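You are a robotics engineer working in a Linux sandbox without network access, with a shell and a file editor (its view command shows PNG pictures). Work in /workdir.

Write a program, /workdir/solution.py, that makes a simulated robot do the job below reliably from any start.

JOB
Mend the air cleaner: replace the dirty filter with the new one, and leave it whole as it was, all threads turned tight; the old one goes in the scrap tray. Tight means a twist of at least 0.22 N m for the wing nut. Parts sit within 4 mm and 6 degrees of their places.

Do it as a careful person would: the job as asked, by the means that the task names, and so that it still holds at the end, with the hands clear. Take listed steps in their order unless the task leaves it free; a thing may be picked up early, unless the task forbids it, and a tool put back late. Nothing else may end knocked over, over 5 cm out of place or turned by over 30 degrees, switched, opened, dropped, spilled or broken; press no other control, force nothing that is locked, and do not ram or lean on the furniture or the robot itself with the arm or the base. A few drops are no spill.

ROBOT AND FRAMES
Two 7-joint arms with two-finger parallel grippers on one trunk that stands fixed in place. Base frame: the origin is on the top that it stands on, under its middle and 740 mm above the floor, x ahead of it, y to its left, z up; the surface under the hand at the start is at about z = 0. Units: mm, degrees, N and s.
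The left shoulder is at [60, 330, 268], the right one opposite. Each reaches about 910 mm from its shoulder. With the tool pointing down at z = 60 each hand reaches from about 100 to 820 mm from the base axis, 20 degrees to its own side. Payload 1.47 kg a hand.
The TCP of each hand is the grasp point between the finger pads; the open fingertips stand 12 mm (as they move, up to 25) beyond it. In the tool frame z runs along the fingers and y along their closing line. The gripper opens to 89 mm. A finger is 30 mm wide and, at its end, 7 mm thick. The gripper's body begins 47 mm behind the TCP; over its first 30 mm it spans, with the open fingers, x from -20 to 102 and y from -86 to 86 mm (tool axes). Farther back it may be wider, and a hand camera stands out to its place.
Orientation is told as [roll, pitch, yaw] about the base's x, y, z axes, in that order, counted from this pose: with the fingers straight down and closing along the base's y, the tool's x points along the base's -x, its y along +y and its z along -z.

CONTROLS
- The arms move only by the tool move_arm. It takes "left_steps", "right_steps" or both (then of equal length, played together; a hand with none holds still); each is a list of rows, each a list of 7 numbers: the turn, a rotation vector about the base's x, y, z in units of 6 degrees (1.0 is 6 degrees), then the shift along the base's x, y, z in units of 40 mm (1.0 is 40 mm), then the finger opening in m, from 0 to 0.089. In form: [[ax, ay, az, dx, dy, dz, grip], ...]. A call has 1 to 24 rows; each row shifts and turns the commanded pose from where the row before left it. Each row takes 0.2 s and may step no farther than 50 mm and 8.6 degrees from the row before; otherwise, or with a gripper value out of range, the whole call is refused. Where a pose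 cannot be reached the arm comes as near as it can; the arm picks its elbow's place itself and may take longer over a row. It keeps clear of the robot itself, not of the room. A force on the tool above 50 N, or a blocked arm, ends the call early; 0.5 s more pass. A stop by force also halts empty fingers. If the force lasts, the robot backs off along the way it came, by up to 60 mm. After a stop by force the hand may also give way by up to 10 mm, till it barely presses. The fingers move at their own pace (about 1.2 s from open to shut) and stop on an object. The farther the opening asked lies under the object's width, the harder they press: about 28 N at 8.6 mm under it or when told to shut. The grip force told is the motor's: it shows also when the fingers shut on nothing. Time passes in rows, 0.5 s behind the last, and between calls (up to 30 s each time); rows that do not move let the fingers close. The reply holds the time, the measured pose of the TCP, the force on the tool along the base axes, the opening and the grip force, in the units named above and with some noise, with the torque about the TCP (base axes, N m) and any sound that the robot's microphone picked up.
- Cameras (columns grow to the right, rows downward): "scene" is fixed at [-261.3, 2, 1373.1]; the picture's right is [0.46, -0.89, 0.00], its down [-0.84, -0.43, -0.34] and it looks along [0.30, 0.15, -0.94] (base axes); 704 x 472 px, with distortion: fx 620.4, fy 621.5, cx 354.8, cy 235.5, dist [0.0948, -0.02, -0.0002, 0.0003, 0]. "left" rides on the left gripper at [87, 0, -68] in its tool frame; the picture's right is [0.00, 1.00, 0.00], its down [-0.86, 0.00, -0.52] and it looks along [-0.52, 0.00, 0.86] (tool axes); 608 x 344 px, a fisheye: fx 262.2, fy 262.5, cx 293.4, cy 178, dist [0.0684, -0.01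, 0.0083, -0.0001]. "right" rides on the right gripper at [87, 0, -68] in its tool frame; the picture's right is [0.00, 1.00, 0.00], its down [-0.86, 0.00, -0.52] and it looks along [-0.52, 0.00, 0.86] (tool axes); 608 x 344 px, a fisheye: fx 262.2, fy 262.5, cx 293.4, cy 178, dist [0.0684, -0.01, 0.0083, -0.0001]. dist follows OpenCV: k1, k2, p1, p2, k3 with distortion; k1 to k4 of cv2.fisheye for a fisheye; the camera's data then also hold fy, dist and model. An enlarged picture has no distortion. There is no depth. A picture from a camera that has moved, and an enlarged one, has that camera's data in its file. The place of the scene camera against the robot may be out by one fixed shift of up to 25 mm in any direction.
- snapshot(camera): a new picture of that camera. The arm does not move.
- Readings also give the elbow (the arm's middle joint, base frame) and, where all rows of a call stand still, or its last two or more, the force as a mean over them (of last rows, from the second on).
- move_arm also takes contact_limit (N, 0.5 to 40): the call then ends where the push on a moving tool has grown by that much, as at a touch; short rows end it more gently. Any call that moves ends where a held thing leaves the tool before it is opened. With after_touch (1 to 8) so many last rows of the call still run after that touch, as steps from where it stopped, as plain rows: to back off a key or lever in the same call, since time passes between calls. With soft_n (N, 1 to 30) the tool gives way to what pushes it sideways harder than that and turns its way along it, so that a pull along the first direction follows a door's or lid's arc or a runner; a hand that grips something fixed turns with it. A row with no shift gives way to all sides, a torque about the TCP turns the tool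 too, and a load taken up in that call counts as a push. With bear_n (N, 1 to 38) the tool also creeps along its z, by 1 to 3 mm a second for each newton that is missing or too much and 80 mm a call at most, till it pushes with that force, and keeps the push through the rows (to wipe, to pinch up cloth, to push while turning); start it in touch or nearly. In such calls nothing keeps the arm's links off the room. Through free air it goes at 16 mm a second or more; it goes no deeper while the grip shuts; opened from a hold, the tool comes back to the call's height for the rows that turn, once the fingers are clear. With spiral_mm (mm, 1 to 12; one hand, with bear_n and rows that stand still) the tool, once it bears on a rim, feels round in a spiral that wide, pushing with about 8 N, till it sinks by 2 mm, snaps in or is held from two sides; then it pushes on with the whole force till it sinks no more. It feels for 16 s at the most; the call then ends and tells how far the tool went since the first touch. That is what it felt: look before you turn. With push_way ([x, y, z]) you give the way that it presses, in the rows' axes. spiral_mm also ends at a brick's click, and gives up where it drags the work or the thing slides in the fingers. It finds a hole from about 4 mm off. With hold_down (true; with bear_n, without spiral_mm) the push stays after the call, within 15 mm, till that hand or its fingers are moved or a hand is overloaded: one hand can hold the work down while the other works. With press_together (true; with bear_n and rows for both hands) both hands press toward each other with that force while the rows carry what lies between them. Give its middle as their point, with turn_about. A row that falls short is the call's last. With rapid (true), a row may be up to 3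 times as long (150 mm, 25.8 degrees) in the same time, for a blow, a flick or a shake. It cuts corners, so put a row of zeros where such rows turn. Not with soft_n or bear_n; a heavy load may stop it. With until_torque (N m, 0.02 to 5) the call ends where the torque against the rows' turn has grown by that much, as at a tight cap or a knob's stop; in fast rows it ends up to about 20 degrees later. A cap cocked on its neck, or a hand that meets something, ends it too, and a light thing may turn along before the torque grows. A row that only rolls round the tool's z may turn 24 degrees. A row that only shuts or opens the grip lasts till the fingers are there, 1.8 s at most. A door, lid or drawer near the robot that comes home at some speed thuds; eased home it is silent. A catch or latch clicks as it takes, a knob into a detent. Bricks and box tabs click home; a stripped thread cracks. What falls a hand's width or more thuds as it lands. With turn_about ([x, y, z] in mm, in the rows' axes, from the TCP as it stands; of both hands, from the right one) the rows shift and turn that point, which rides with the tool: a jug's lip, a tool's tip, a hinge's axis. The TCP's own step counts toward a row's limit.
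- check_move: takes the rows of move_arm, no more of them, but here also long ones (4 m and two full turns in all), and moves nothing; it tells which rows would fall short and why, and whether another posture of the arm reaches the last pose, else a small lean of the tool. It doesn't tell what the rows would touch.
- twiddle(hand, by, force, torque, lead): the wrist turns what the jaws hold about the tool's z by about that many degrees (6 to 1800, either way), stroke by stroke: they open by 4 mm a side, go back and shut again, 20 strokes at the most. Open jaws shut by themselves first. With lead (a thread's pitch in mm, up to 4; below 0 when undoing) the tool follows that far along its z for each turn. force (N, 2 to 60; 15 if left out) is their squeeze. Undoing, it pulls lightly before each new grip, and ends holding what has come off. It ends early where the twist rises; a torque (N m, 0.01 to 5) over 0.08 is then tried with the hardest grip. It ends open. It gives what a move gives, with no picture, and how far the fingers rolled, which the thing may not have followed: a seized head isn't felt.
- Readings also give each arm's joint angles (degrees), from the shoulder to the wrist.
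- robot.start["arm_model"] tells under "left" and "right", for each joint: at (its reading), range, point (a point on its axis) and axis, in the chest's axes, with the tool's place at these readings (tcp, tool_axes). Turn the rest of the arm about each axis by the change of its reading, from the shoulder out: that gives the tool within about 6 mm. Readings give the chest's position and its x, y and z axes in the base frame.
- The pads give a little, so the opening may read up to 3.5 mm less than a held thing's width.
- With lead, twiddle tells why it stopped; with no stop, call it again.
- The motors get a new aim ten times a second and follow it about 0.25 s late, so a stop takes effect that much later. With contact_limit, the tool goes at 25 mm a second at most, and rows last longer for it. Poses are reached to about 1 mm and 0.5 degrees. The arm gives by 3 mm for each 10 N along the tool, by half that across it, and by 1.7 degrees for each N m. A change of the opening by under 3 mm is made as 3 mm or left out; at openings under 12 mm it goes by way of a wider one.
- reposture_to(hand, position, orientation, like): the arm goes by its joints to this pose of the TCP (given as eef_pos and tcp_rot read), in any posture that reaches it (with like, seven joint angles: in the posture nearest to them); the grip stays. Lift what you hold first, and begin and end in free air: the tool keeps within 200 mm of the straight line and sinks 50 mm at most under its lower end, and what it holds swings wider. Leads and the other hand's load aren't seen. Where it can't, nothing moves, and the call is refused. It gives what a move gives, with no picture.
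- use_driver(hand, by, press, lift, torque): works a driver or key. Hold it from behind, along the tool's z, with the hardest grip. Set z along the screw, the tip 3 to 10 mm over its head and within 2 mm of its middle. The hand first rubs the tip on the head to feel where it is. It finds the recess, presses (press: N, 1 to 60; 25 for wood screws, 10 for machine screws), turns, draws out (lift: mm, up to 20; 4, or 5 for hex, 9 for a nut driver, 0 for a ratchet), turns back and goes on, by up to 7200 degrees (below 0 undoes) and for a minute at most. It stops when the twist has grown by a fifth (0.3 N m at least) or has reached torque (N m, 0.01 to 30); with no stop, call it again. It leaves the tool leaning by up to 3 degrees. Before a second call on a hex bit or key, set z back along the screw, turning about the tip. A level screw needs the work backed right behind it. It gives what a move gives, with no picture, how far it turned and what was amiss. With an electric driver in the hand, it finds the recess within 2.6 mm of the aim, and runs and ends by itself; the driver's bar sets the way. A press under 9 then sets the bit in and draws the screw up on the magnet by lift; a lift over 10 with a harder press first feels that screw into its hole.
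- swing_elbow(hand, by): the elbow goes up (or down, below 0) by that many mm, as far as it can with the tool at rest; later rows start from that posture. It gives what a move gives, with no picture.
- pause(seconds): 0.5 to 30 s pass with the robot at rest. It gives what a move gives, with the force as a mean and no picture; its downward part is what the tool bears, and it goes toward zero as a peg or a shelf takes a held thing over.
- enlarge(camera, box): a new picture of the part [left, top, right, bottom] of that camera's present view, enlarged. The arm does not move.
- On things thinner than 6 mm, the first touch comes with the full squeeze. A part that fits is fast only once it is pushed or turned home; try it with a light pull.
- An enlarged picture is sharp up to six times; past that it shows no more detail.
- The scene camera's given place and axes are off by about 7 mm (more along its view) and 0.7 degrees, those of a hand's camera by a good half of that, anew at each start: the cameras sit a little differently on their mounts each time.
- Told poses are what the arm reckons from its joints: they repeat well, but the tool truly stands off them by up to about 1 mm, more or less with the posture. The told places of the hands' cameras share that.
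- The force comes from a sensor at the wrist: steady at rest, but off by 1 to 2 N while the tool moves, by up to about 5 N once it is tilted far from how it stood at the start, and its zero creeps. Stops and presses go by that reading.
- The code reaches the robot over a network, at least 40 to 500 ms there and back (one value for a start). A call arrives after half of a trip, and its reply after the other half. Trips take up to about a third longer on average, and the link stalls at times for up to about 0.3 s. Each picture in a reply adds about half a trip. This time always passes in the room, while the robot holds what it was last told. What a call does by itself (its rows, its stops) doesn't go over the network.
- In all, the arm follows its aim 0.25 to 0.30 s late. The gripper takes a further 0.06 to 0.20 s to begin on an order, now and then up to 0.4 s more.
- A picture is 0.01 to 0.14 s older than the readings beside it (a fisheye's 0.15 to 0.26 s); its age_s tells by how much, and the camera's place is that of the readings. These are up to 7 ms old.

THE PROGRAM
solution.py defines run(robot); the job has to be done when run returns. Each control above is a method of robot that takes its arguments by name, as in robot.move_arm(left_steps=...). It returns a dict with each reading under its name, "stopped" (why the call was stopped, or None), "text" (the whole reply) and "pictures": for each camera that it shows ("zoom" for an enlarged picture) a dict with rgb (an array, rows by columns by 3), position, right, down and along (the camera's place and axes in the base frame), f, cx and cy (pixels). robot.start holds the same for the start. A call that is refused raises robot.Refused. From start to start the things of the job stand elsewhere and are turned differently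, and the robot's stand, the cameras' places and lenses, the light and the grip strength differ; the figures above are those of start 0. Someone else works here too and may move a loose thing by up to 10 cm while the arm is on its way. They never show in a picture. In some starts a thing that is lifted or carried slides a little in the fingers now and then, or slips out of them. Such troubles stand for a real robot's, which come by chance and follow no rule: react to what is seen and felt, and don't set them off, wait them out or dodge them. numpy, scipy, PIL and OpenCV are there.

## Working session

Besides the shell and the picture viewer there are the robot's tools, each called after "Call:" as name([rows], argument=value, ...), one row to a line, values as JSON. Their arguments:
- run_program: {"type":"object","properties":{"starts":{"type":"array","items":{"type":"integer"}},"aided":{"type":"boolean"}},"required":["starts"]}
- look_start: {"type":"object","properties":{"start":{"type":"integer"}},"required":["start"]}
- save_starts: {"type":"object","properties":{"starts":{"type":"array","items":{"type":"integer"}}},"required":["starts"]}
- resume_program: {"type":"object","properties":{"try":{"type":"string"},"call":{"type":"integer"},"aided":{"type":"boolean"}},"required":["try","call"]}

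Start 0 reads:
clock: 0.0
left_eef_pos: [303.7, 439.2, 384.1]
left_tcp_rot: [0.0, 0.0, 0.0]
left_contact_force: [0.0, 0.0, 0.0]
left_wrist_torque: [0.0, 0.0, 0.0]
left_finger_gap: 88.7
left_gripper_force: 0.1
left_joint angles: [-49.9, -41.5, 15.3, 124.7, 10.0, 95.7, 142.7]
left_elbow: [-30.1, 201.9, 521.0]
right_eef_pos: [385.7, 69.9, 328.0]
right_tcp_rot: [0.0, 0.0, -0.1]
right_contact_force: [0.0, 0.0, 0.0]
right_wrist_torque: [0.0, 0.0, 0.0]
right_finger_gap: 88.7
right_gripper_force: 0.0
right_joint angles: [48.3, 7.3, 2.7, 91.8, -0.3, 81.0, -128.9]
right_elbow: [117.1, -261.9, 551.9]
chest position: [-0.1, 0.0, 267.8]
chest axes: [[1.0, 0.0, 0.0], [0.0, 1.0, 0.0], [0.0, 0.0, 1.0]]
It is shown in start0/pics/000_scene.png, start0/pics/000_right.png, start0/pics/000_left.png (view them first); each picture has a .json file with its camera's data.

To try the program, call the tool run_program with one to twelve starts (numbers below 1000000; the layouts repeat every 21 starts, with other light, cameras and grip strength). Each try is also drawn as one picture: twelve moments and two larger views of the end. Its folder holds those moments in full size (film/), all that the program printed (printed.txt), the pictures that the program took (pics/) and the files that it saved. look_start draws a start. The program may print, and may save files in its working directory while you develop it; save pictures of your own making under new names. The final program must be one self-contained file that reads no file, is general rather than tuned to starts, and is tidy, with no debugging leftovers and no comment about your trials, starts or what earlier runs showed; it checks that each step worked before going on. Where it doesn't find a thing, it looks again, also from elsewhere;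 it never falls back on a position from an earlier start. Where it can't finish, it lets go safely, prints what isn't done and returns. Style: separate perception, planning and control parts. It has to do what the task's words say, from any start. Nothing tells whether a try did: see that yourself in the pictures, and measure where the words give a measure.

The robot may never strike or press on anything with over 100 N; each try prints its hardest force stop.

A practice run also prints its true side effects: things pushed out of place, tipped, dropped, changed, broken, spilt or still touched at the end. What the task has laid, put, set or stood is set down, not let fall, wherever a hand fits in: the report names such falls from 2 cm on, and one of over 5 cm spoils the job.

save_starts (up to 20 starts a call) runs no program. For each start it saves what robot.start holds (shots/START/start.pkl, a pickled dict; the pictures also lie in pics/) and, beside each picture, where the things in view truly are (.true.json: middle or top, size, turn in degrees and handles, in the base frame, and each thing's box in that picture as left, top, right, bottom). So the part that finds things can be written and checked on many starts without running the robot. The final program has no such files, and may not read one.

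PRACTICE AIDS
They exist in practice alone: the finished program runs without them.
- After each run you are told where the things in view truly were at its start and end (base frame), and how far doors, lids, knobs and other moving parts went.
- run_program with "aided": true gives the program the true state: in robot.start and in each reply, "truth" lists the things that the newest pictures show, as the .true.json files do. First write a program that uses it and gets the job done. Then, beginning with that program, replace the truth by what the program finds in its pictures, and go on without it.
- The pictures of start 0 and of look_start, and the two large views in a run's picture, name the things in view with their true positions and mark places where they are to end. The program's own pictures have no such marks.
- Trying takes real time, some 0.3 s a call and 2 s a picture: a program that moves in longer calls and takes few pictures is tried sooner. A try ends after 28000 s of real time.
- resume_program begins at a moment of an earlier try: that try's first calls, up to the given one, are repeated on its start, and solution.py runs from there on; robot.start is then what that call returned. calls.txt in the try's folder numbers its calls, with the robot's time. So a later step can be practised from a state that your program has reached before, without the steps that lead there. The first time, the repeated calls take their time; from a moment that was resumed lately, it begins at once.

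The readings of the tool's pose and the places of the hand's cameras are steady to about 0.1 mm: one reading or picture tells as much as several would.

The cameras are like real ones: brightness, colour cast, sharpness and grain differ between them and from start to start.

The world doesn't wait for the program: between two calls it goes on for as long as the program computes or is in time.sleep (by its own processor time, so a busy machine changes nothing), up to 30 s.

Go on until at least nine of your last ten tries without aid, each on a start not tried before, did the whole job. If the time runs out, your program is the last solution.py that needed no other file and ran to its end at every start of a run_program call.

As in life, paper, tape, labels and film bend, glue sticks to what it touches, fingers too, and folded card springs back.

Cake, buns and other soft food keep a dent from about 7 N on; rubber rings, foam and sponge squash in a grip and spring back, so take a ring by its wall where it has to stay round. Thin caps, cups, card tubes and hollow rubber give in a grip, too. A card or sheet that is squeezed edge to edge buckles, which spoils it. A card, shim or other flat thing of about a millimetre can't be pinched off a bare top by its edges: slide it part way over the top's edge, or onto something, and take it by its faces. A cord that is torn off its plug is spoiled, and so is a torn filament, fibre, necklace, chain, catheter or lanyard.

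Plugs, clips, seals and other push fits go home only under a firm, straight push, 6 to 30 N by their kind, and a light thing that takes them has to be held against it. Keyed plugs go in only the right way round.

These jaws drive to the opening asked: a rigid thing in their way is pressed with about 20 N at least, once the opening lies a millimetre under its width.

```bash
cd /workdir; ls -laR . | head -50; cat start0/pics/*.json; nproc; free -g; python3 -c "import cv2, scipy, numpy; print(cv2.__version__, scipy.__version__, numpy.__version__)"; pip list 2>/dev/null
```

```text
.:
total 16
drwxr-xr-x  4 agent agent 4096 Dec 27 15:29 .
drwxr-xr-x 22 root  root  4096 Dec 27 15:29 ..
drwxr-xr-x  2 agent agent 4096 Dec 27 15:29 pics
drwxr-xr-x  3 agent agent 4096 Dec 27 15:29 start0

./pics:
total 8
drwxr-xr-x 2 agent agent 4096 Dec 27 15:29 .
drwxr-xr-x 4 agent agent 4096 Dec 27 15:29 ..

./start0:
total 12
drwxr-xr-x 3 agent agent 4096 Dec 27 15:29 .
drwxr-xr-x 4 agent agent 4096 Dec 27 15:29 ..
drwxr-xr-x 2 agent agent 4096 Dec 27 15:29 pics

./start0/pics:
total 992
drwxr-xr-x 2 agent agent   4096 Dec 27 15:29 .
drwxr-xr-x 3 agent agent   4096 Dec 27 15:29 ..
-rw-r--r-- 1 agent agent    266 Jan  1  1970 000_left.json
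-rw-r--r-- 1 agent agent 285381 Jan  1  1970 000_left.png
-rw-r--r-- 1 agent agent    267 Jan  1  1970 000_right.json
-rw-r--r-- 1 agent agent 246339 Jan  1  1970 000_right.png
-rw-r--r-- 1 agent agent    271 Jan  1  1970 000_scene.json
-rw-r--r-- 1 agent agent 458685 Jan  1  1970 000_scene.png
{"position": [216.6, 439.7, 452.1], "right": [0.001, 1.0, 0.0012], "down": [0.8557, -0.0015, 0.5175], "along": [0.5175, 0.0006, -0.8557], "f": 262.2, "cx": 293.4, "cy": 178.0, "fy": 262.5, "dist": [0.0684, -0.01, 0.0083, -0.0001], "model": "fisheye", "age_s": 0.223}{"position": [299.0, 68.9, 395.0], "right": [0.0016, 1.0, 0.0007], "down": [0.8557, -0.0017, 0.5174], "along": [0.5174, -0.0002, -0.8557], "f": 262.2, "cx": 293.4, "cy": 178.0, "fy": 262.5, "dist": [0.0684, -0.01, 0.0083, -0.0001], "model": "fisheye", "age_s": 0.227}{"position": [-261.3, 2.0, 1373.1], "right": [0.4592, -0.8883, 0.0], "down": [-0.8364, -0.4324, -0.337], "along": [0.2993, 0.1547, -0.9415], "f": 620.4, "cx": 354.8, "cy": 235.5, "fy": 621.5, "dist": [0.0948, -0.02, -0.0002, 0.0003, 0], "model": "radial", "age_s": 0.111}2
               total        used        free      shared  buff/cache   available
Mem:               3           0           3           0           0           3
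Swap:              0           0           0
4.12.0 1.16.1 2.3.5
```

View /workdir/start0/pics/000_scene.png

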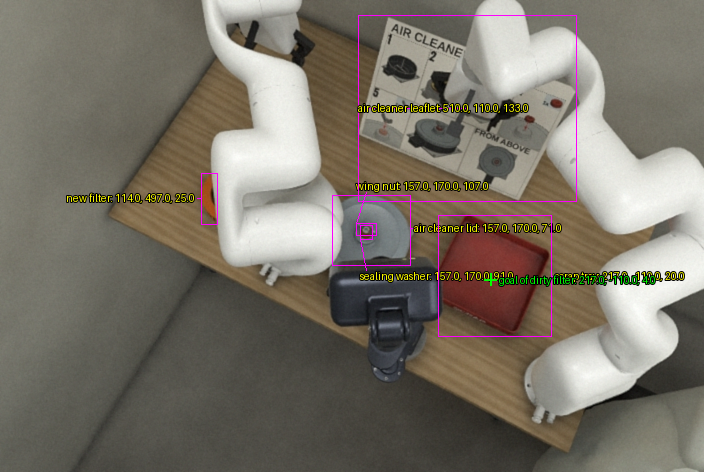

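View /workdir/start0/pics/000_right.png

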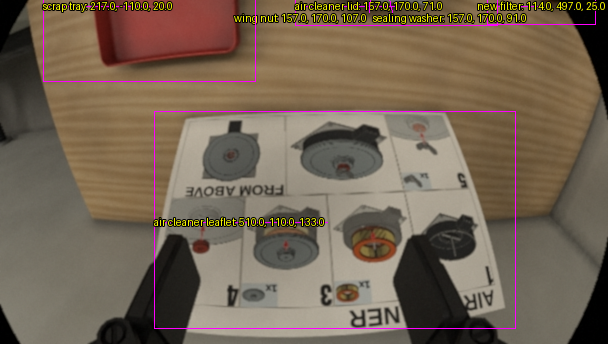

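View /workdir/start0/pics/000_left.png

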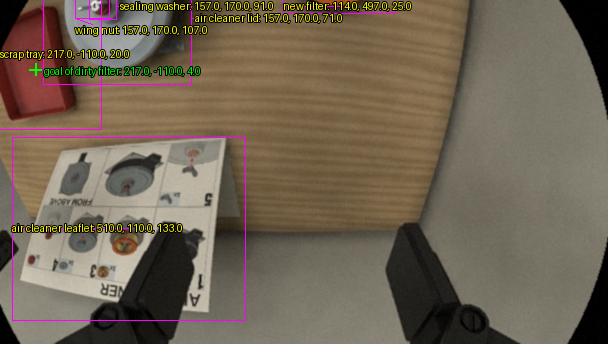

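Call:
save_starts(starts=[0,1,2,3,4,5,6,7,8,9,10,11,12,13,14,15,16,17,18,19])

```text
shots/0: start.pkl, pics/000_scene.true.json, pics/000_right.true.json, pics/000_left.true.json
shots/1: start.pkl, pics/000_scene.true.json, pics/000_right.true.json, pics/000_left.true.json
shots/2: start.pkl, pics/000_scene.true.json, pics/000_right.true.json, pics/000_left.true.json
shots/3: start.pkl, pics/000_scene.true.json, pics/000_right.true.json, pics/000_left.true.json
shots/4: start.pkl, pics/000_scene.true.json, pics/000_right.true.json, pics/000_left.true.json
shots/5: start.pkl, pics/000_scene.true.json, pics/000_right.true.json, pics/000_left.true.json
shots/6: start.pkl, pics/000_scene.true.json, pics/000_right.true.json, pics/000_left.true.json
shots/7: start.pkl, pics/000_scene.true.json, pics/000_right.true.json, pics/000_left.true.json
shots/8: start.pkl, pics/000_scene.true.json, pics/000_right.true.json, pics/000_left.true.json
shots/9: start.pkl, pics/000_scene.true.json, pics/000_right.true.json, pics/000_left.true.json
shots/10: start.pkl, pics/000_scene.true.json, pics/000_right.true.json, pics/000_left.true.json
shots/11: start.pkl, pics/000_scene.true.json, pics/000_right.true.json, pics/000_left.true.json
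shots/12: start.pkl, pics/000_scene.true.json, pics/000_right.true.json, pics/000_left.true.json
shots/13: start.pkl, pics/000_scene.true.json, pics/000_right.true.json, pics/000_left.true.json
shots/14: start.pkl, pics/000_scene.true.json, pics/000_right.true.json, pics/000_left.true.json
shots/15: start.pkl, pics/000_scene.true.json, pics/000_right.true.json, pics/000_left.true.json
shots/16: start.pkl, pics/000_scene.true.json, pics/000_right.true.json, pics/000_left.true.json
shots/17: start.pkl, pics/000_scene.true.json, pics/000_right.true.json, pics/000_left.true.json
shots/18: start.pkl, pics/000_scene.true.json, pics/000_right.true.json, pics/000_left.true.json
shots/19: start.pkl, pics/000_scene.true.json, pics/000_right.true.json, pics/000_left.true.json
```

```bash
cd /workdir; ls -R . | head -40
```

```text
.:
pics
shots
start0

./pics:

./shots:
0
1
10
11
12
13
14
15
16
17
18
19
2
3
4
5
6
7
8
9

./shots/0:
pics
start.pkl

./shots/0/pics:
000_left.json
000_left.png
000_left.true.json
000_right.json
000_right.png
000_right.true.json
```

```bash
cd /workdir; cat shots/0/pics/000_scene.true.json; echo; cat shots/0/pics/000_left.true.json; echo; python3 -c "
import pickle
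d=pickle.load(open('shots/0/start.pkl','rb'))
for k,v in d.items():
    if k=='pictures':
        for c,p in v.items():
            print(c,{a:(b if a!='rgb' else b.shape) for a,b in p.items()})
    else: print(k,':',v)
"
```

```text
{"time_s": 0.0, "things": [{"name": "new filter", "centre": [114.0, 497.0, 25.0], "size": [138.0, 138.0, 50.0], "yaw": -4.0, "tilt": 0, "foot_top_z": [0.0, 50.0], "box": [201, 173, 217, 224]}, {"name": "air cleaner lid", "centre": [157.0, 170.0, 71.0], "size": [199.0, 199.0, 31.0], "yaw": -90.0, "tilt": 0, "foot_top_z": [55.0, 86.0], "box": [332, 195, 410, 265]}, {"name": "sealing washer", "centre": [157.0, 170.0, 91.0], "size": [26.0, 26.0, 9.0], "yaw": -90.0, "tilt": 0, "foot_top_z": [86.0, 95.0], "box": [360, 225, 372, 239]}, {"name": "wing nut", "centre": [157.0, 170.0, 107.0], "size": [46.0, 14.0, 24.0], "yaw": -90.0, "tilt": 0, "foot_top_z": [95.0, 119.0], "box": [356, 223, 376, 235]}, {"name": "cleaner scrap", "top": [217.0, -110.0, 4.0], "size": [204.0, 204.0], "yaw": -90.0}, {"name": "air cleaner leaflet", "centre": [510.0, 110.0, 133.0], "size": [420.0, 193.0, 265.0], "yaw": -88.0, "tilt": 0, "foot_top_z": [0.0, 265.0], "box": [358, 15, 576, 201]}, {"name": "scrap tray", "centre": [217.0, -110.0, 20.0], "size": [210.0, 210.0, 40.0], "yaw": -90.0, "tilt": 0, "foot_top_z": [0.0, 40.0], "box": [438, 215, 551, 336]}]}
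{"time_s": 0.0, "things": [{"name": "new filter", "centre": [114.0, 497.0, 25.0], "size": [138.0, 138.0, 50.0], "yaw": -4.0, "tilt": 0, "foot_top_z": [0.0, 50.0], "box": [283, -92, 395, 13]}, {"name": "air cleaner lid", "centre": [157.0, 170.0, 71.0], "size": [199.0, 199.0, 31.0], "yaw": -90.0, "tilt": 0, "foot_top_z": [55.0, 86.0], "box": [43, -73, 191, 84]}, {"name": "sealing washer", "centre": [157.0, 170.0, 91.0], "size": [26.0, 26.0, 9.0], "yaw": -90.0, "tilt": 0, "foot_top_z": [86.0, 95.0], "box": [89, -9, 116, 19]}, {"name": "wing nut", "centre": [157.0, 170.0, 107.0], "size": [46.0, 14.0, 24.0], "yaw": -90.0, "tilt": 0, "foot_top_z": [95.0, 119.0], "box": [75, -5, 109, 18]}, {"name": "cleaner scrap", "top": [217.0, -110.0, 4.0], "size": [204.0, 204.0], "yaw": -90.0}, {"name": "air cleaner leaflet", "centre": [510.0, 110.0, 133.0], "size": [420.0, 193.0, 265.0], "yaw": -88.0, "tilt": 0, "foot_top_z": [0.0, 265.0], "box": [12, 137, 245, 320]}, {"name": "scrap tray", "centre": [217.0, -110.0, 20.0], "size": [210.0, 210.0, 40.0], "yaw": -90.0, "tilt": 0, "foot_top_z": [0.0, 40.0], "box": [-28, -16, 101, 129]}]}
stopped : None
text : clock: 0.0
left_eef_pos: [303.7, 439.2, 384.1]
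left_tcp_rot: [0.0, 0.0, 0.0]
left_contact_force: [0.0, 0.0, 0.0]
left_wrist_torque: [0.0, 0.0, 0.0]
left_finger_gap: 88.7
left_gripper_force: 0.1
left_joint angles: [-49.9, -41.5, 15.3, 124.7, 10.0, 95.7, 142.7]
left_elbow: [-30.1, 201.9, 521.0]
right_eef_pos: [385.7, 69.9, 328.0]
right_tcp_rot: [0.0, 0.0, -0.1]
right_contact_force: [0.0, 0.0, 0.0]
right_wrist_torque: [0.0, 0.0, 0.0]
right_finger_gap: 88.7
right_gripper_force: 0.0
right_joint angles: [48.3, 7.3, 2.7, 91.8, -0.3, 81.0, -128.9]
right_elbow: [117.1, -261.9, 551.9]
chest position: [-0.1, 0.0, 267.8]
chest axes: [[1.0, 0.0, 0.0], [0.0, 1.0, 0.0], [0.0, 0.0, 1.0]]
clock : 0.0
left_eef_pos : [303.7, 439.2, 384.1]
left_tcp_rot : [0.0, 0.0, 0.0]
left_contact_force : [0.0, 0.0, 0.0]
left_wrist_torque : [0.0, 0.0, 0.0]
left_finger_gap : 88.7
left_gripper_force : 0.1
left_joint angles : [-49.9, -41.5, 15.3, 124.7, 10.0, 95.7, 142.7]
left_elbow : [-30.1, 201.9, 521.0]
right_eef_pos : [385.7, 69.9, 328.0]
right_tcp_rot : [0.0, 0.0, -0.1]
right_contact_force : [0.0, 0.0, 0.0]
right_wrist_torque : [0.0, 0.0, 0.0]
right_finger_gap : 88.7
right_gripper_force : 0.0
right_joint angles : [48.3, 7.3, 2.7, 91.8, -0.3, 81.0, -128.9]
right_elbow : [117.1, -261.9, 551.9]
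chest position : [-0.1, 0.0, 267.8]
chest axes : [[1.0, 0.0, 0.0], [0.0, 1.0, 0.0], [0.0, 0.0, 1.0]]
scene {'position': array([-261.3,    2. , 1373.1]), 'right': array([ 0.4592, -0.8883,  0.    ]), 'down': array([-0.8364, -0.4324, -0.337 ]), 'along': array([ 0.2993,  0.1547, -0.9415]), 'f': 620.4, 'cx': 354.8, 'cy': 235.5, 'fy': 621.5, 'dist': array([ 0.0948, -0.02  , -0.0002,  0.0003,  0.    ]), 'model': 'radial', 'age_s': 0.111, 'rgb': (472, 704, 3)}
right {'position': array([299. ,  68.9, 395. ]), 'right': array([1.6e-03, 1.0e+00, 7.0e-04]), 'down': array([ 0.8557, -0.0017,  0.5174]), 'along': array([ 5.174e-01, -2.000e-04, -8.557e-01]), 'f': 262.2, 'cx': 293.4, 'cy': 178.0, 'fy': 262.5, 'dist': array([ 0.0684, -0.01  ,  0.0083, -0.0001]), 'model': 'fisheye', 'age_s': 0.227, 'rgb': (344, 608, 3)}
left {'position': array([216.6, 439.7, 452.1]), 'right': array([0.001 , 1.    , 0.0012]), 'down': array([ 0.8557, -0.0015,  0.5175]), 'along': array([ 5.175e-01,  6.000e-04, -8.557e-01]), 'f': 262.2, 'cx': 293.4, 'cy': 178.0, 'fy': 262.5, 'dist': array([ 0.0684, -0.01  ,  0.0083, -0.0001]), 'model': 'fisheye', 'age_s': 0.223, 'rgb': (344, 608, 3)}
arm_model : {'left': {'at': [-49.86, -41.46, 15.25, 124.69, 10.04, 95.66, 142.65], 'range': [[-175.0, 175.0], [-116.0, 118.0], [-175.0, 175.0], [-3.0, 181.0], [-175.0, 175.0], [-95.0, 178.0], [-175.0, 175.0]], 'point': [[60.0, 330.0, 0.0], [60.0, 330.0, 0.0], [-65.1, 181.7, 219.6], [-30.0, 201.8, 253.2], [243.3, 393.0, 362.9], [243.3, 393.0, 362.9], [303.7, 439.1, 265.9]], 'axis': [[0.0, 0.0, -1.0], [-0.7645, 0.6447, 0.0], [0.4268, 0.5061, -0.7494], [-0.6104, 0.7727, 0.1742], [-0.7915, -0.6031, -0.0988], [-0.6061, 0.7954, 0.0007], [0.0003, -0.0006, 1.0]], 'slides': [False, False, False, False, False, False, False], 'tcp': [303.7, 439.2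, 116.1], 'tool_axes': [[-1.0, 0.0007, 0.0003], [0.0007, 1.0, 0.0006], [-0.0003, 0.0006, -1.0]]}, 'right': {'at': [48.34, 7.28, 2.69, 91.77, -0.32, 80.97, -128.89], 'range': [[-175.0, 175.0], [-116.0, 118.0], [-175.0, 175.0], [-3.0, 181.0], [-175.0, 175.0], [-95.0, 178.0], [-175.0, 175.0]], 'point': [[60.0, -330.0, 0.0], [60.0, -330.0, 0.0], [84.7, -302.3, 290.7], [117.4, -261.8, 284.0], [338.0, 10.5, 306.8], [338.0, 10.5, 306.8], [385.7, 69.6, 209.7]], 'axis': [[0.0, 0.0, 1.0], [-0.7471, 0.6648, 0.0], [0.0842, 0.0947, 0.9919], [-0.7772, 0.6292, 0.006], [0.6207, 0.7682, -0.1571], [-0.7778, 0.6285, 0.0004], [-0.0004, 0.0001, -1.0]], 'slides': [False, False, False, False, False, False, False], 'tcp': [385.7, 69.7, 59.9], 'tool_axes': [[-1.0, 0.001, 0.0004], [0.001, 1.0, 0.0001], [-0.0004, 0.0001, -1.0]]}}
```

```bash
cd /workdir; mkdir -p dev; python3 -c "
import cv2, numpy as np
for g in range(4):
    ims=[]
    for s in range(g*6,min(20,g*6+6)):
        im=cv2.imread(f'shots/{s}/pics/000_scene.png')
        im=cv2.resize(im,(704,472))
        cv2.putText(im,str(s),(10,30),0,1,(0,255,255),2)
        ims.append(im)
    while len(ims)<6: ims.append(np.zeros_like(ims[0]))
    cv2.imwrite(f'dev/scenes{g}.png',np.vstack([np.hstack(ims[i:i+2]) for i in (0,2,4)]))
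"
python3 -c "
import json,pickle
for s in range(20):
    d=pickle.load(open(f'shots/{s}/start.pkl','rb'))
    print(s, d['left_eef_pos'], d['right_eef_pos'], d['chest position'], d['pictures']['scene']['position'], d['pictures']['scene']['rgb'].shape, d['pictures']['left']['rgb'].shape)
    t=json.load(open(f'shots/{s}/pics/000_scene.true.json'))
    for x in (t if isinstance(t,list) else t.get('things',t)):
        print('    ',{k:v for k,v in x.items() if k!='box'})
" | head -80
```

```text
0 [303.7, 439.2, 384.1] [385.7, 69.9, 328.0] [-0.1, 0.0, 267.8] [-261.3    2.  1373.1] (472, 704, 3) (344, 608, 3)
     {'name': 'new filter', 'centre': [114.0, 497.0, 25.0], 'size': [138.0, 138.0, 50.0], 'yaw': -4.0, 'tilt': 0, 'foot_top_z': [0.0, 50.0]}
     {'name': 'air cleaner lid', 'centre': [157.0, 170.0, 71.0], 'size': [199.0, 199.0, 31.0], 'yaw': -90.0, 'tilt': 0, 'foot_top_z': [55.0, 86.0]}
     {'name': 'sealing washer', 'centre': [157.0, 170.0, 91.0], 'size': [26.0, 26.0, 9.0], 'yaw': -90.0, 'tilt': 0, 'foot_top_z': [86.0, 95.0]}
     {'name': 'wing nut', 'centre': [157.0, 170.0, 107.0], 'size': [46.0, 14.0, 24.0], 'yaw': -90.0, 'tilt': 0, 'foot_top_z': [95.0, 119.0]}
     {'name': 'cleaner scrap', 'top': [217.0, -110.0, 4.0], 'size': [204.0, 204.0], 'yaw': -90.0}
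     {'name': 'air cleaner leaflet', 'centre': [510.0, 110.0, 133.0], 'size': [420.0, 193.0, 265.0], 'yaw': -88.0, 'tilt': 0, 'foot_top_z': [0.0, 265.0]}
     {'name': 'scrap tray', 'centre': [217.0, -110.0, 20.0], 'size': [210.0, 210.0, 40.0], 'yaw': -90.0, 'tilt': 0, 'foot_top_z': [0.0, 40.0]}
1 [421.3, 485.7, 357.1] [390.6, 27.6, 402.7] [0.1, 0.1, 268.0] [-256.   232.8 1391.7] (472, 704, 3) (344, 608, 3)
     {'name': 'new filter', 'centre': [212.0, 502.0, 25.0], 'size': [138.0, 138.0, 50.0], 'yaw': -59.0, 'tilt': 0, 'foot_top_z': [0.0, 50.0]}
     {'name': 'air cleaner lid', 'centre': [157.0, 170.0, 71.0], 'size': [199.0, 199.0, 31.0], 'yaw': -90.0, 'tilt': 0, 'foot_top_z': [55.0, 86.0]}
     {'name': 'sealing washer', 'centre': [157.0, 170.0, 91.0], 'size': [26.0, 26.0, 9.0], 'yaw': -90.0, 'tilt': 0, 'foot_top_z': [86.0, 95.0]}
     {'name': 'wing nut', 'centre': [157.0, 170.0, 107.0], 'size': [46.0, 14.0, 24.0], 'yaw': -90.0, 'tilt': 0, 'foot_top_z': [95.0, 119.0]}
     {'name': 'cleaner scrap', 'top': [217.0, -110.0, 4.0], 'size': [204.0, 204.0], 'yaw': -90.0}
     {'name': 'air cleaner leaflet', 'centre': [462.0, 106.0, 133.0], 'size': [420.0, 193.0, 265.0], 'yaw': -94.0, 'tilt': 0, 'foot_top_z': [0.0, 265.0]}
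2 [440.2, 461.0, 349.1] [462.5, 6.9, 349.3] [-0.1, -0.1, 268.0] [ -96.7    8.5 1019.5] (472, 704, 3) (344, 608, 3)
     {'name': 'new filter', 'centre': [293.0, 446.0, 25.0], 'size': [138.0, 138.0, 50.0], 'yaw': 75.0, 'tilt': 0, 'foot_top_z': [0.0, 50.0]}
     {'name': 'air cleaner lid', 'centre': [157.0, 170.0, 71.0], 'size': [199.0, 199.0, 31.0], 'yaw': -90.0, 'tilt': 0, 'foot_top_z': [55.0, 86.0]}
     {'name': 'sealing washer', 'centre': [157.0, 170.0, 91.0], 'size': [26.0, 26.0, 9.0], 'yaw': -90.0, 'tilt': 0, 'foot_top_z': [86.0, 95.0]}
     {'name': 'wing nut', 'centre': [157.0, 170.0, 107.0], 'size': [46.0, 14.0, 24.0], 'yaw': -90.0, 'tilt': 0, 'foot_top_z': [95.0, 119.0]}
     {'name': 'cleaner scrap', 'top': [217.0, -110.0, 4.0], 'size': [204.0, 204.0], 'yaw': -90.0}
     {'name': 'air cleaner leaflet', 'centre': [510.0, 285.0, 133.0], 'size': [420.0, 193.0, 265.0], 'yaw': -91.0, 'tilt': 0, 'foot_top_z': [0.0, 265.0]}
     {'name': 'scrap tray', 'centre': [217.0, -110.0, 20.0], 'size': [210.0, 210.0, 40.0], 'yaw': -90.0, 'tilt': 0, 'foot_top_z': [0.0, 40.0]}
3 [386.8, 510.9, 346.5] [462.7, 14.3, 366.6] [-0.1, 0.1, 268.0] [ -82.5  177.5 1041.8] (472, 704, 3) (344, 608, 3)
     {'name': 'new filter', 'centre': [237.0, 457.0, 25.0], 'size': [138.0, 138.0, 50.0], 'yaw': 104.0, 'tilt': 0, 'foot_top_z': [0.0, 50.0]}
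     {'name': 'air cleaner lid', 'centre': [157.0, 170.0, 71.0], 'size': [199.0, 199.0, 31.0], 'yaw': -90.0, 'tilt': 0, 'foot_top_z': [55.0, 86.0]}
     {'name': 'sealing washer', 'centre': [157.0, 170.0, 91.0], 'size': [26.0, 26.0, 9.0], 'yaw': -90.0, 'tilt': 0, 'foot_top_z': [86.0, 95.0]}
     {'name': 'wing nut', 'centre': [157.0, 170.0, 107.0], 'size': [46.0, 14.0, 24.0], 'yaw': -90.0, 'tilt': 0, 'foot_top_z': [95.0, 119.0]}
     {'name': 'cleaner scrap', 'top': [217.0, -110.0, 4.0], 'size': [204.0, 204.0], 'yaw': -90.0}
     {'name': 'air cleaner leaflet', 'centre': [464.0, 213.0, 133.0], 'size': [420.0, 193.0, 265.0], 'yaw': -95.0, 'tilt': 0, 'foot_top_z': [0.0, 265.0]}
4 [376.3, 518.6, 314.4] [387.5, 55.1, 314.8] [-0.0, -0.1, 268.0] [-208.    53.6 1386.3] (472, 704, 3) (344, 608, 3)
     {'name': 'new filter', 'centre': [255.0, 440.0, 25.0], 'size': [138.0, 138.0, 50.0], 'yaw': -24.0, 'tilt': 0, 'foot_top_z': [0.0, 50.0]}
     {'name': 'air cleaner lid', 'centre': [157.0, 170.0, 71.0], 'size': [199.0, 199.0, 31.0], 'yaw': -90.0, 'tilt': 0, 'foot_top_z': [55.0, 86.0]}
     {'name': 'sealing washer', 'centre': [157.0, 170.0, 91.0], 'size': [26.0, 26.0, 9.0], 'yaw': -90.0, 'tilt': 0, 'foot_top_z': [86.0, 95.0]}
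     {'name': 'wing nut', 'centre': [157.0, 170.0, 107.0], 'size': [46.0, 14.0, 24.0], 'yaw': -90.0, 'tilt': 0, 'foot_top_z': [95.0, 119.0]}
     {'name': 'cleaner scrap', 'top': [217.0, -110.0, 4.0], 'size': [204.0, 204.0], 'yaw': -90.0}
     {'name': 'air cleaner leaflet', 'centre': [461.0, 58.0, 133.0], 'size': [420.0, 193.0, 265.0], 'yaw': -94.0, 'tilt': 0, 'foot_top_z': [0.0, 265.0]}
     {'name': 'scrap tray', 'centre': [217.0, -110.0, 20.0], 'size': [210.0, 210.0, 40.0], 'yaw': -90.0, 'tilt': 0, 'foot_top_z': [0.0, 40.0]}
5 [410.6, 492.2, 334.2] [388.9, 43.8, 301.1] [-0.0, 0.0, 267.9] [-5.0200e+01  4.0000e-01  1.0516e+03] (472, 704, 3) (344, 608, 3)
     {'name': 'new filter', 'centre': [247.0, 454.0, 25.0], 'size': [138.0, 138.0, 50.0], 'yaw': 68.0, 'tilt': 0, 'foot_top_z': [0.0, 50.0]}
     {'name': 'air cleaner lid', 'centre': [157.0, 170.0, 71.0], 'size': [199.0, 199.0, 31.0], 'yaw': -90.0, 'tilt': 0, 'foot_top_z': [55.0, 86.0]}
     {'name': 'sealing washer', 'centre': [157.0, 170.0, 91.0], 'size': [26.0, 26.0, 9.0], 'yaw': -90.0, 'tilt': 0, 'foot_top_z': [86.0, 95.0]}
     {'name': 'wing nut', 'centre': [157.0, 170.0, 107.0], 'size': [46.0, 14.0, 24.0], 'yaw': -90.0, 'tilt': 0, 'foot_top_z': [95.0, 119.0]}
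     {'name': 'cleaner scrap', 'top': [217.0, -110.0, 4.0], 'size': [204.0, 204.0], 'yaw': -90.0}
     {'name': 'air cleaner leaflet', 'centre': [462.0, 49.0, 133.0], 'size': [420.0, 193.0, 265.0], 'yaw': -83.0, 'tilt': 0, 'foot_top_z': [0.0, 265.0]}
     {'name': 'scrap tray', 'centre': [217.0, -110.0, 20.0], 'size': [210.0, 210.0, 40.0], 'yaw': -90.0, 'tilt': 0, 'foot_top_z': [0.0, 40.0]}
6 [346.7, 363.8, 355.2] [319.0, 31.3, 399.6] [-0.1, 0.2, 267.9] [ -66.8  -45.3 1021.2] (472, 704, 3) (344, 608, 3)
     {'name': 'new filter', 'centre': [363.0, 445.0, 25.0], 'size': [138.0, 138.0, 50.0], 'yaw': 121.0, 'tilt': 0, 'foot_top_z': [0.0, 50.0]}
     {'name': 'air cleaner lid', 'centre': [157.0, 170.0, 71.0], 'size': [199.0, 199.0, 31.0], 'yaw': -90.0, 'tilt': 0, 'foot_top_z': [55.0, 86.0]}
     {'name': 'sealing washer', 'centre': [157.0, 170.0, 91.0], 'size': [26.0, 26.0, 9.0], 'yaw': -90.0, 'tilt': 0, 'foot_top_z': [86.0, 95.0]}
     {'name': 'wing nut', 'centre': [157.0, 170.0, 107.0], 'size': [46.0, 14.0, 24.0], 'yaw': -90.0, 'tilt': 0, 'foot_top_z': [95.0, 119.0]}
     {'name': 'cleaner scrap', 'top': [217.0, -110.0, 4.0], 'size': [204.0, 204.0], 'yaw': -90.0}
     {'name': 'air cleaner leaflet', 'centre': [519.0, 96.0, 133.0], 'size': [420.0, 193.0, 265.0], 'yaw': -91.0, 'tilt': 0, 'foot_top_z': [0.0, 265.0]}
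     {'name': 'scrap tray', 'centre': [217.0, -110.0, 20.0], 'size': [210.0, 210.0, 40.0], 'yaw': -90.0, 'tilt': 0, 'foot_top_z': [0.0, 40.0]}
7 [411.0, 489.0, 313.6] [391.3, 1.5, 384.2] [0.0, -0.1, 268.0] [ -67.8 -273.6  962.8] (472, 704, 3) (344, 608, 3)
     {'name': 'new filter', 'centre': [172.0, 553.0, 25.0], 'size': [138.0, 138.0, 50.0], 'yaw': -50.0, 'tilt': 0, 'foot_top_z': [0.0, 50.0]}
     {'name': 'air cleaner lid', 'centre': [157.0, 170.0, 71.0], 'size': [199.0, 199.0, 31.0], 'yaw': -90.0, 'tilt': 0, 'foot_top_z': [55.0, 86.0]}
     {'name': 'sealing washer', 'centre': [157.0, 170.0, 91.0], 'size': [26.0, 26.0, 9.0], 'yaw': -90.0, 'tilt': 0, 'foot_top_z': [86.0, 95.0]}
     {'name': 'wing nut', 'centre': [157.0, 170.0, 107.0], 'size': [46.0, 14.0, 24.0], 'yaw': -90.0, 'tilt': 0, 'foot_top_z': [95.0, 119.0]}
     {'name': 'cleaner scrap', 'top': [217.0, -110.0, 4.0], 'size': [204.0, 204.0], 'yaw': -90.0}
     {'name': 'air cleaner leaflet', 'centre': [505.0, 228.0, 133.0], 'size': [420.0, 193.0, 265.0], 'yaw': -88.0, 'tilt': 0, 'foot_top_z': [0.0, 265.0]}
     {'name': 'scrap tray', 'centre': [217.0, -110.0, 20.0], 'size': [210.0, 210.0, 40.0], 'yaw': -90.0, 'tilt': 0, 'foot_top_z': [0.0, 40.0]}
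8 [315.3, 445.5, 391.3] [317.6, 38.9, 383.7] [-0.1, -0.0, 268.0] [ -54.8  185.4 1108.5] (472, 704, 3) (344, 608, 3)
     {'name': 'new filter', 'centre': [253.0, 545.0, 25.0], 'size': [138.0, 138.0, 50.0], 'yaw': -73.0, 'tilt': 0, 'foot_top_z': [0.0, 50.0]}
     {'name': 'air cleaner lid', 'centre': [157.0, 170.0, 71.0], 'size': [199.0, 199.0, 31.0], 'yaw': -90.0, 'tilt': 0, 'foot_top_z': [55.0, 86.0]}
     {'name': 'sealing washer', 'centre': [157.0, 170.0, 91.0], 'size': [26.0, 26.0, 9.0], 'yaw': -90.0, 'tilt': 0, 'foot_top_z': [86.0, 95.0]}
     {'name': 'wing nut', 'centre': [157.0, 170.0, 107.0], 'size': [46.0, 14.0, 24.0], 'yaw': -90.0, 'tilt': 0, 'foot_top_z': [95.0, 119.0]}
     {'name': 'cleaner scrap', 'top': [217.0, -110.0, 4.0], 'size': [204.0, 204.0], 'yaw': -90.0}
     {'name': 'air cleaner leaflet', 'centre': [492.0, 261.0, 133.0], 'size': [420.0, 193.0, 265.0], 'yaw': -89.0, 'tilt': 0, 'foot_top_z': [0.0, 265.0]}
     {'name': 'scrap tray', 'centre': [217.0, -110.0, 20.0], 'size': [210.0, 210.0, 40.0], 'yaw': -90.0, 'tilt': 0, 'foot_top_z': [0.0, 40.0]}
9 [430.2, 458.8, 357.0] [462.4, 20.0, 321.8] [0.1, 0.0, 268.0] [ -38.9   -2.5 1039.6] (472, 704, 3) (344, 608, 3)
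     {'name': 'new filter', 'centre': [286.0, 376.0, 25.0], 'size': [138.0, 138.0, 50.0], 'yaw': -78.0, 'tilt': 0, 'foot_top_z': [0.0, 50.0]}
     {'name': 'air cleaner lid', 'centre': [157.0, 170.0, 71.0], 'size': [199.0, 199.0, 31.0], 'yaw': -90.0, 'tilt': 0, 'foot_top_z': [55.0, 86.0]}
     {'name': 'sealing washer', 'centre': [157.0, 170.0, 91.0], 'size': [26.0, 26.0, 9.0], 'yaw': -90.0, 'tilt': 0, 'foot_top_z': [86.0, 95.0]}
     {'name': 'wing nut', 'centre': [157.0, 170.0, 107.0], 'size': [46.0, 14.0, 24.0], 'yaw': -90.0, 'tilt': 0, 'foot_top_z': [95.0, 119.0]}
     {'name': 'cleaner scrap', 'top': [217.0, -110.0, 4.0], 'size': [204.0, 204.0], 'yaw': -90.0}
     {'name': 'air cleaner leaflet', 'centre': [509.0, 134.0, 133.0], 'size': [420.0, 193.0, 265.0], 'yaw': -96.0, 'tilt': 0, 'foot_top_z': [0.0, 265.0]}
     {'name': 'scrap tray', 'centre': [217.0, -110.0, 20.0], 'size': [210.0, 210.0, 40.0], 'yaw': -90.0, 'tilt': 0, 'foot_top_z': [0.0, 40.0]}
10 [336.3, 459.7, 369.8] [462.2, 25.2, 331.9] [0.2, 0.0, 267.9] [ -82.4   40.7 1041.7] (472, 704, 3) (344, 608, 3)
     {'name': 'new filter', 'centre': [264.0, 474.0, 25.0], 'size': [138.0, 138.0, 50.0], 'yaw': -156.0, 'tilt': 0, 'foot_top_z': [0.0, 50.0]}Exception ignored on flushing sys.stdout:
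BrokenPipeError: [Errno 32] Broken pipe
```

View /workdir/dev/scenes0.png

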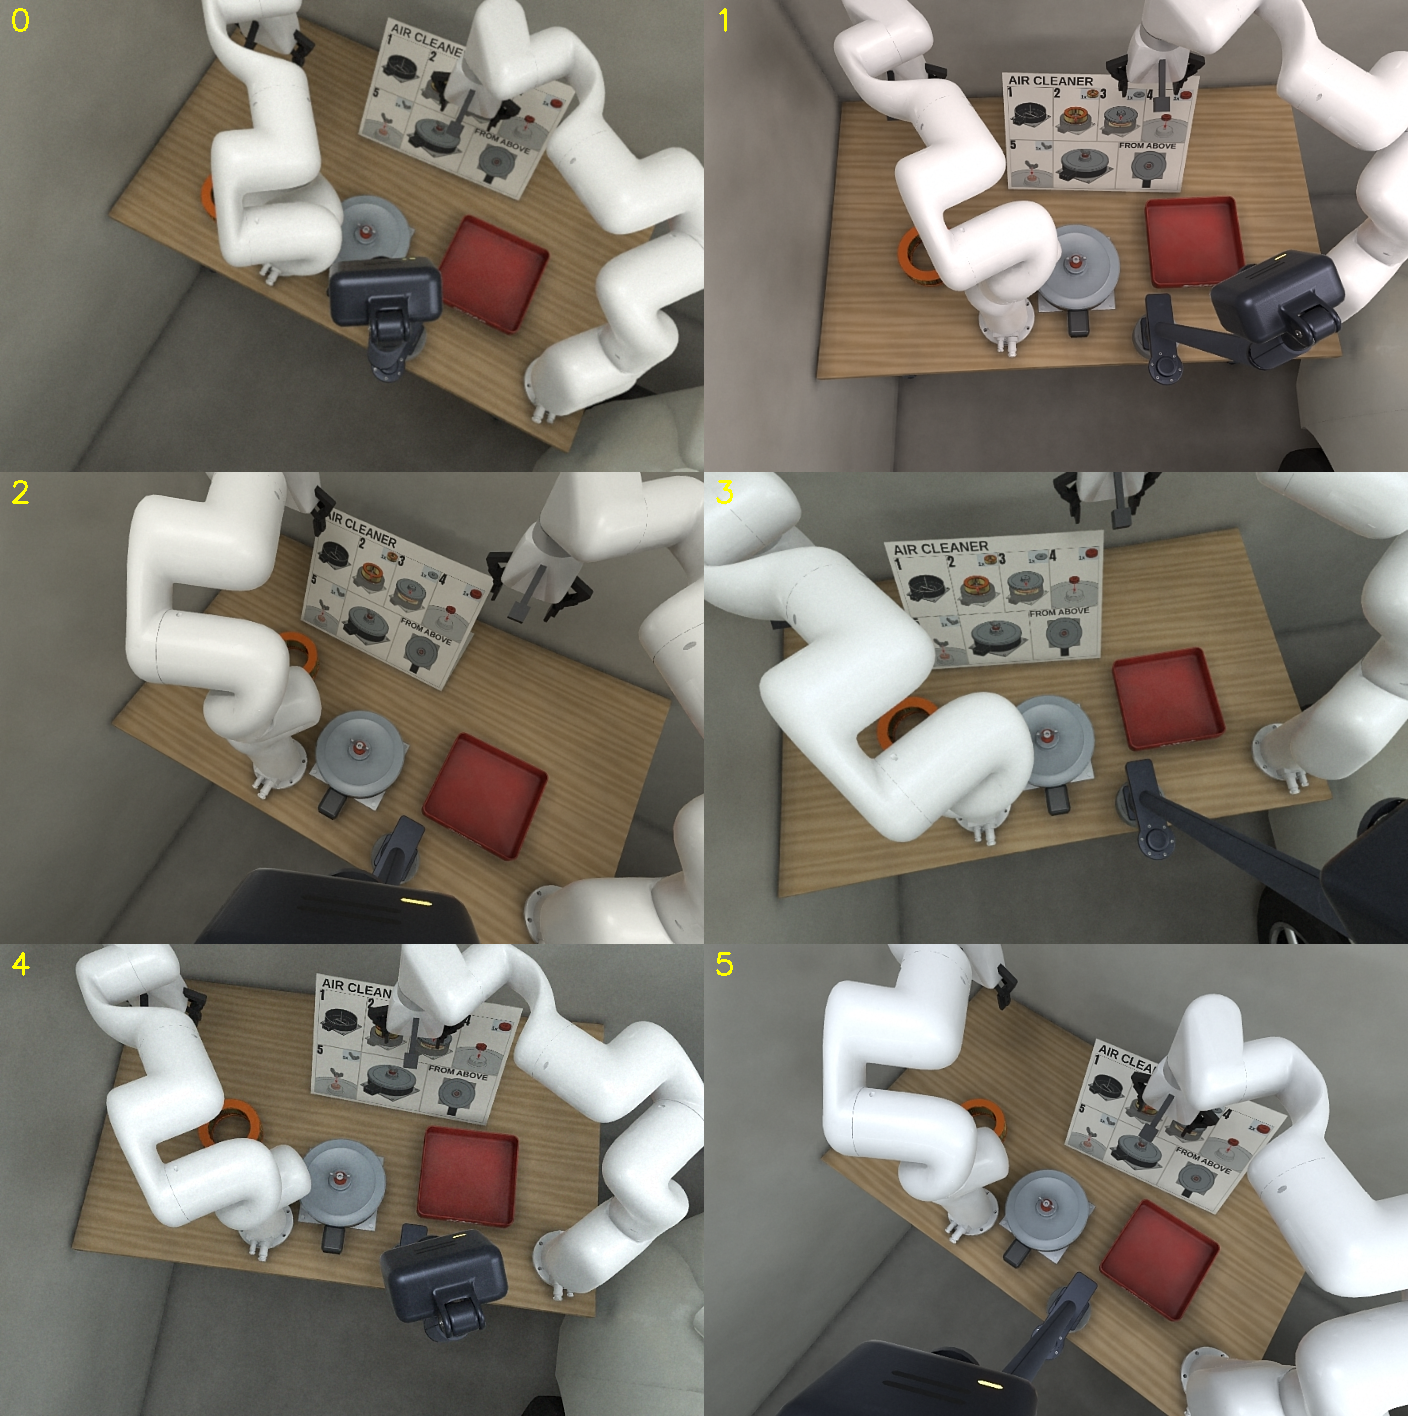

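View /workdir/dev/scenes1.png

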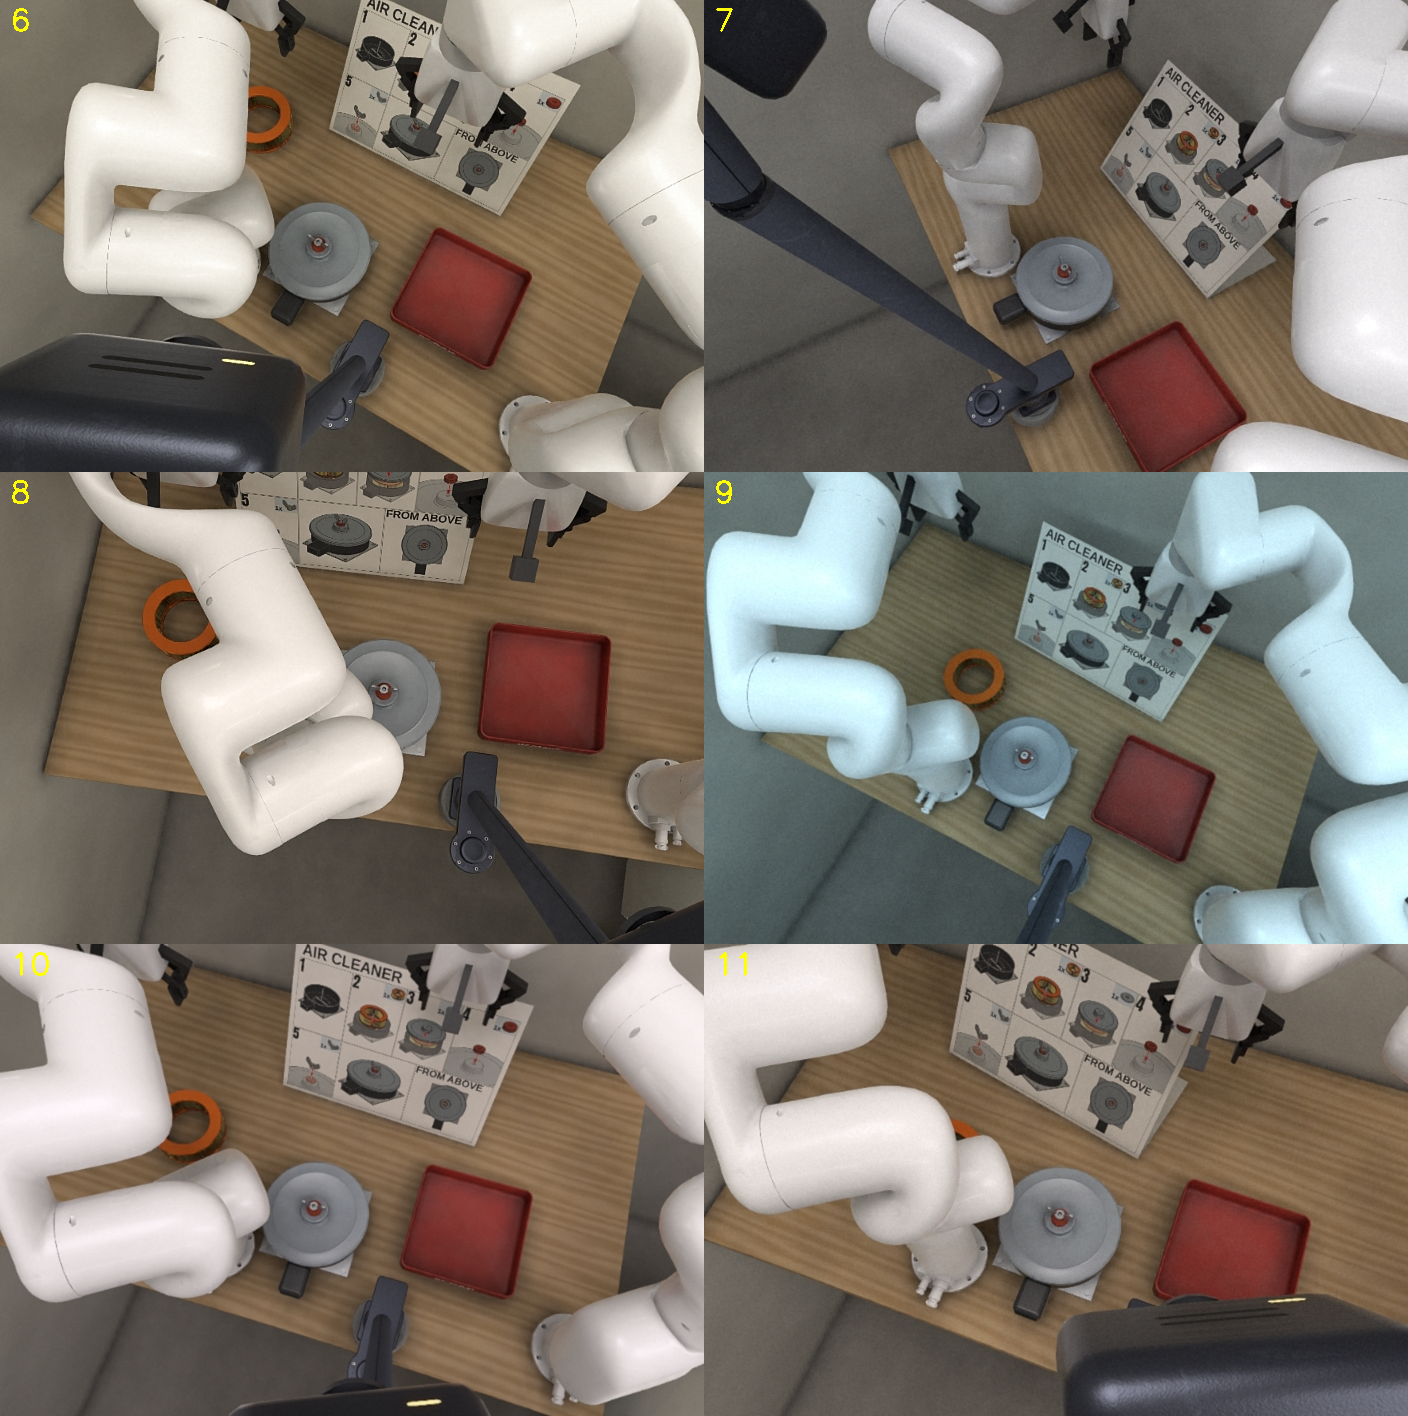

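Call:
save_starts(starts=[20,21,22,42])

```text
shots/20: start.pkl, pics/000_scene.true.json, pics/000_right.true.json, pics/000_left.true.json
shots/21: start.pkl, pics/000_scene.true.json, pics/000_right.true.json, pics/000_left.true.json
shots/22: start.pkl, pics/000_scene.true.json, pics/000_right.true.json, pics/000_left.true.json
shots/42: start.pkl, pics/000_scene.true.json, pics/000_right.true.json, pics/000_left.true.json
```

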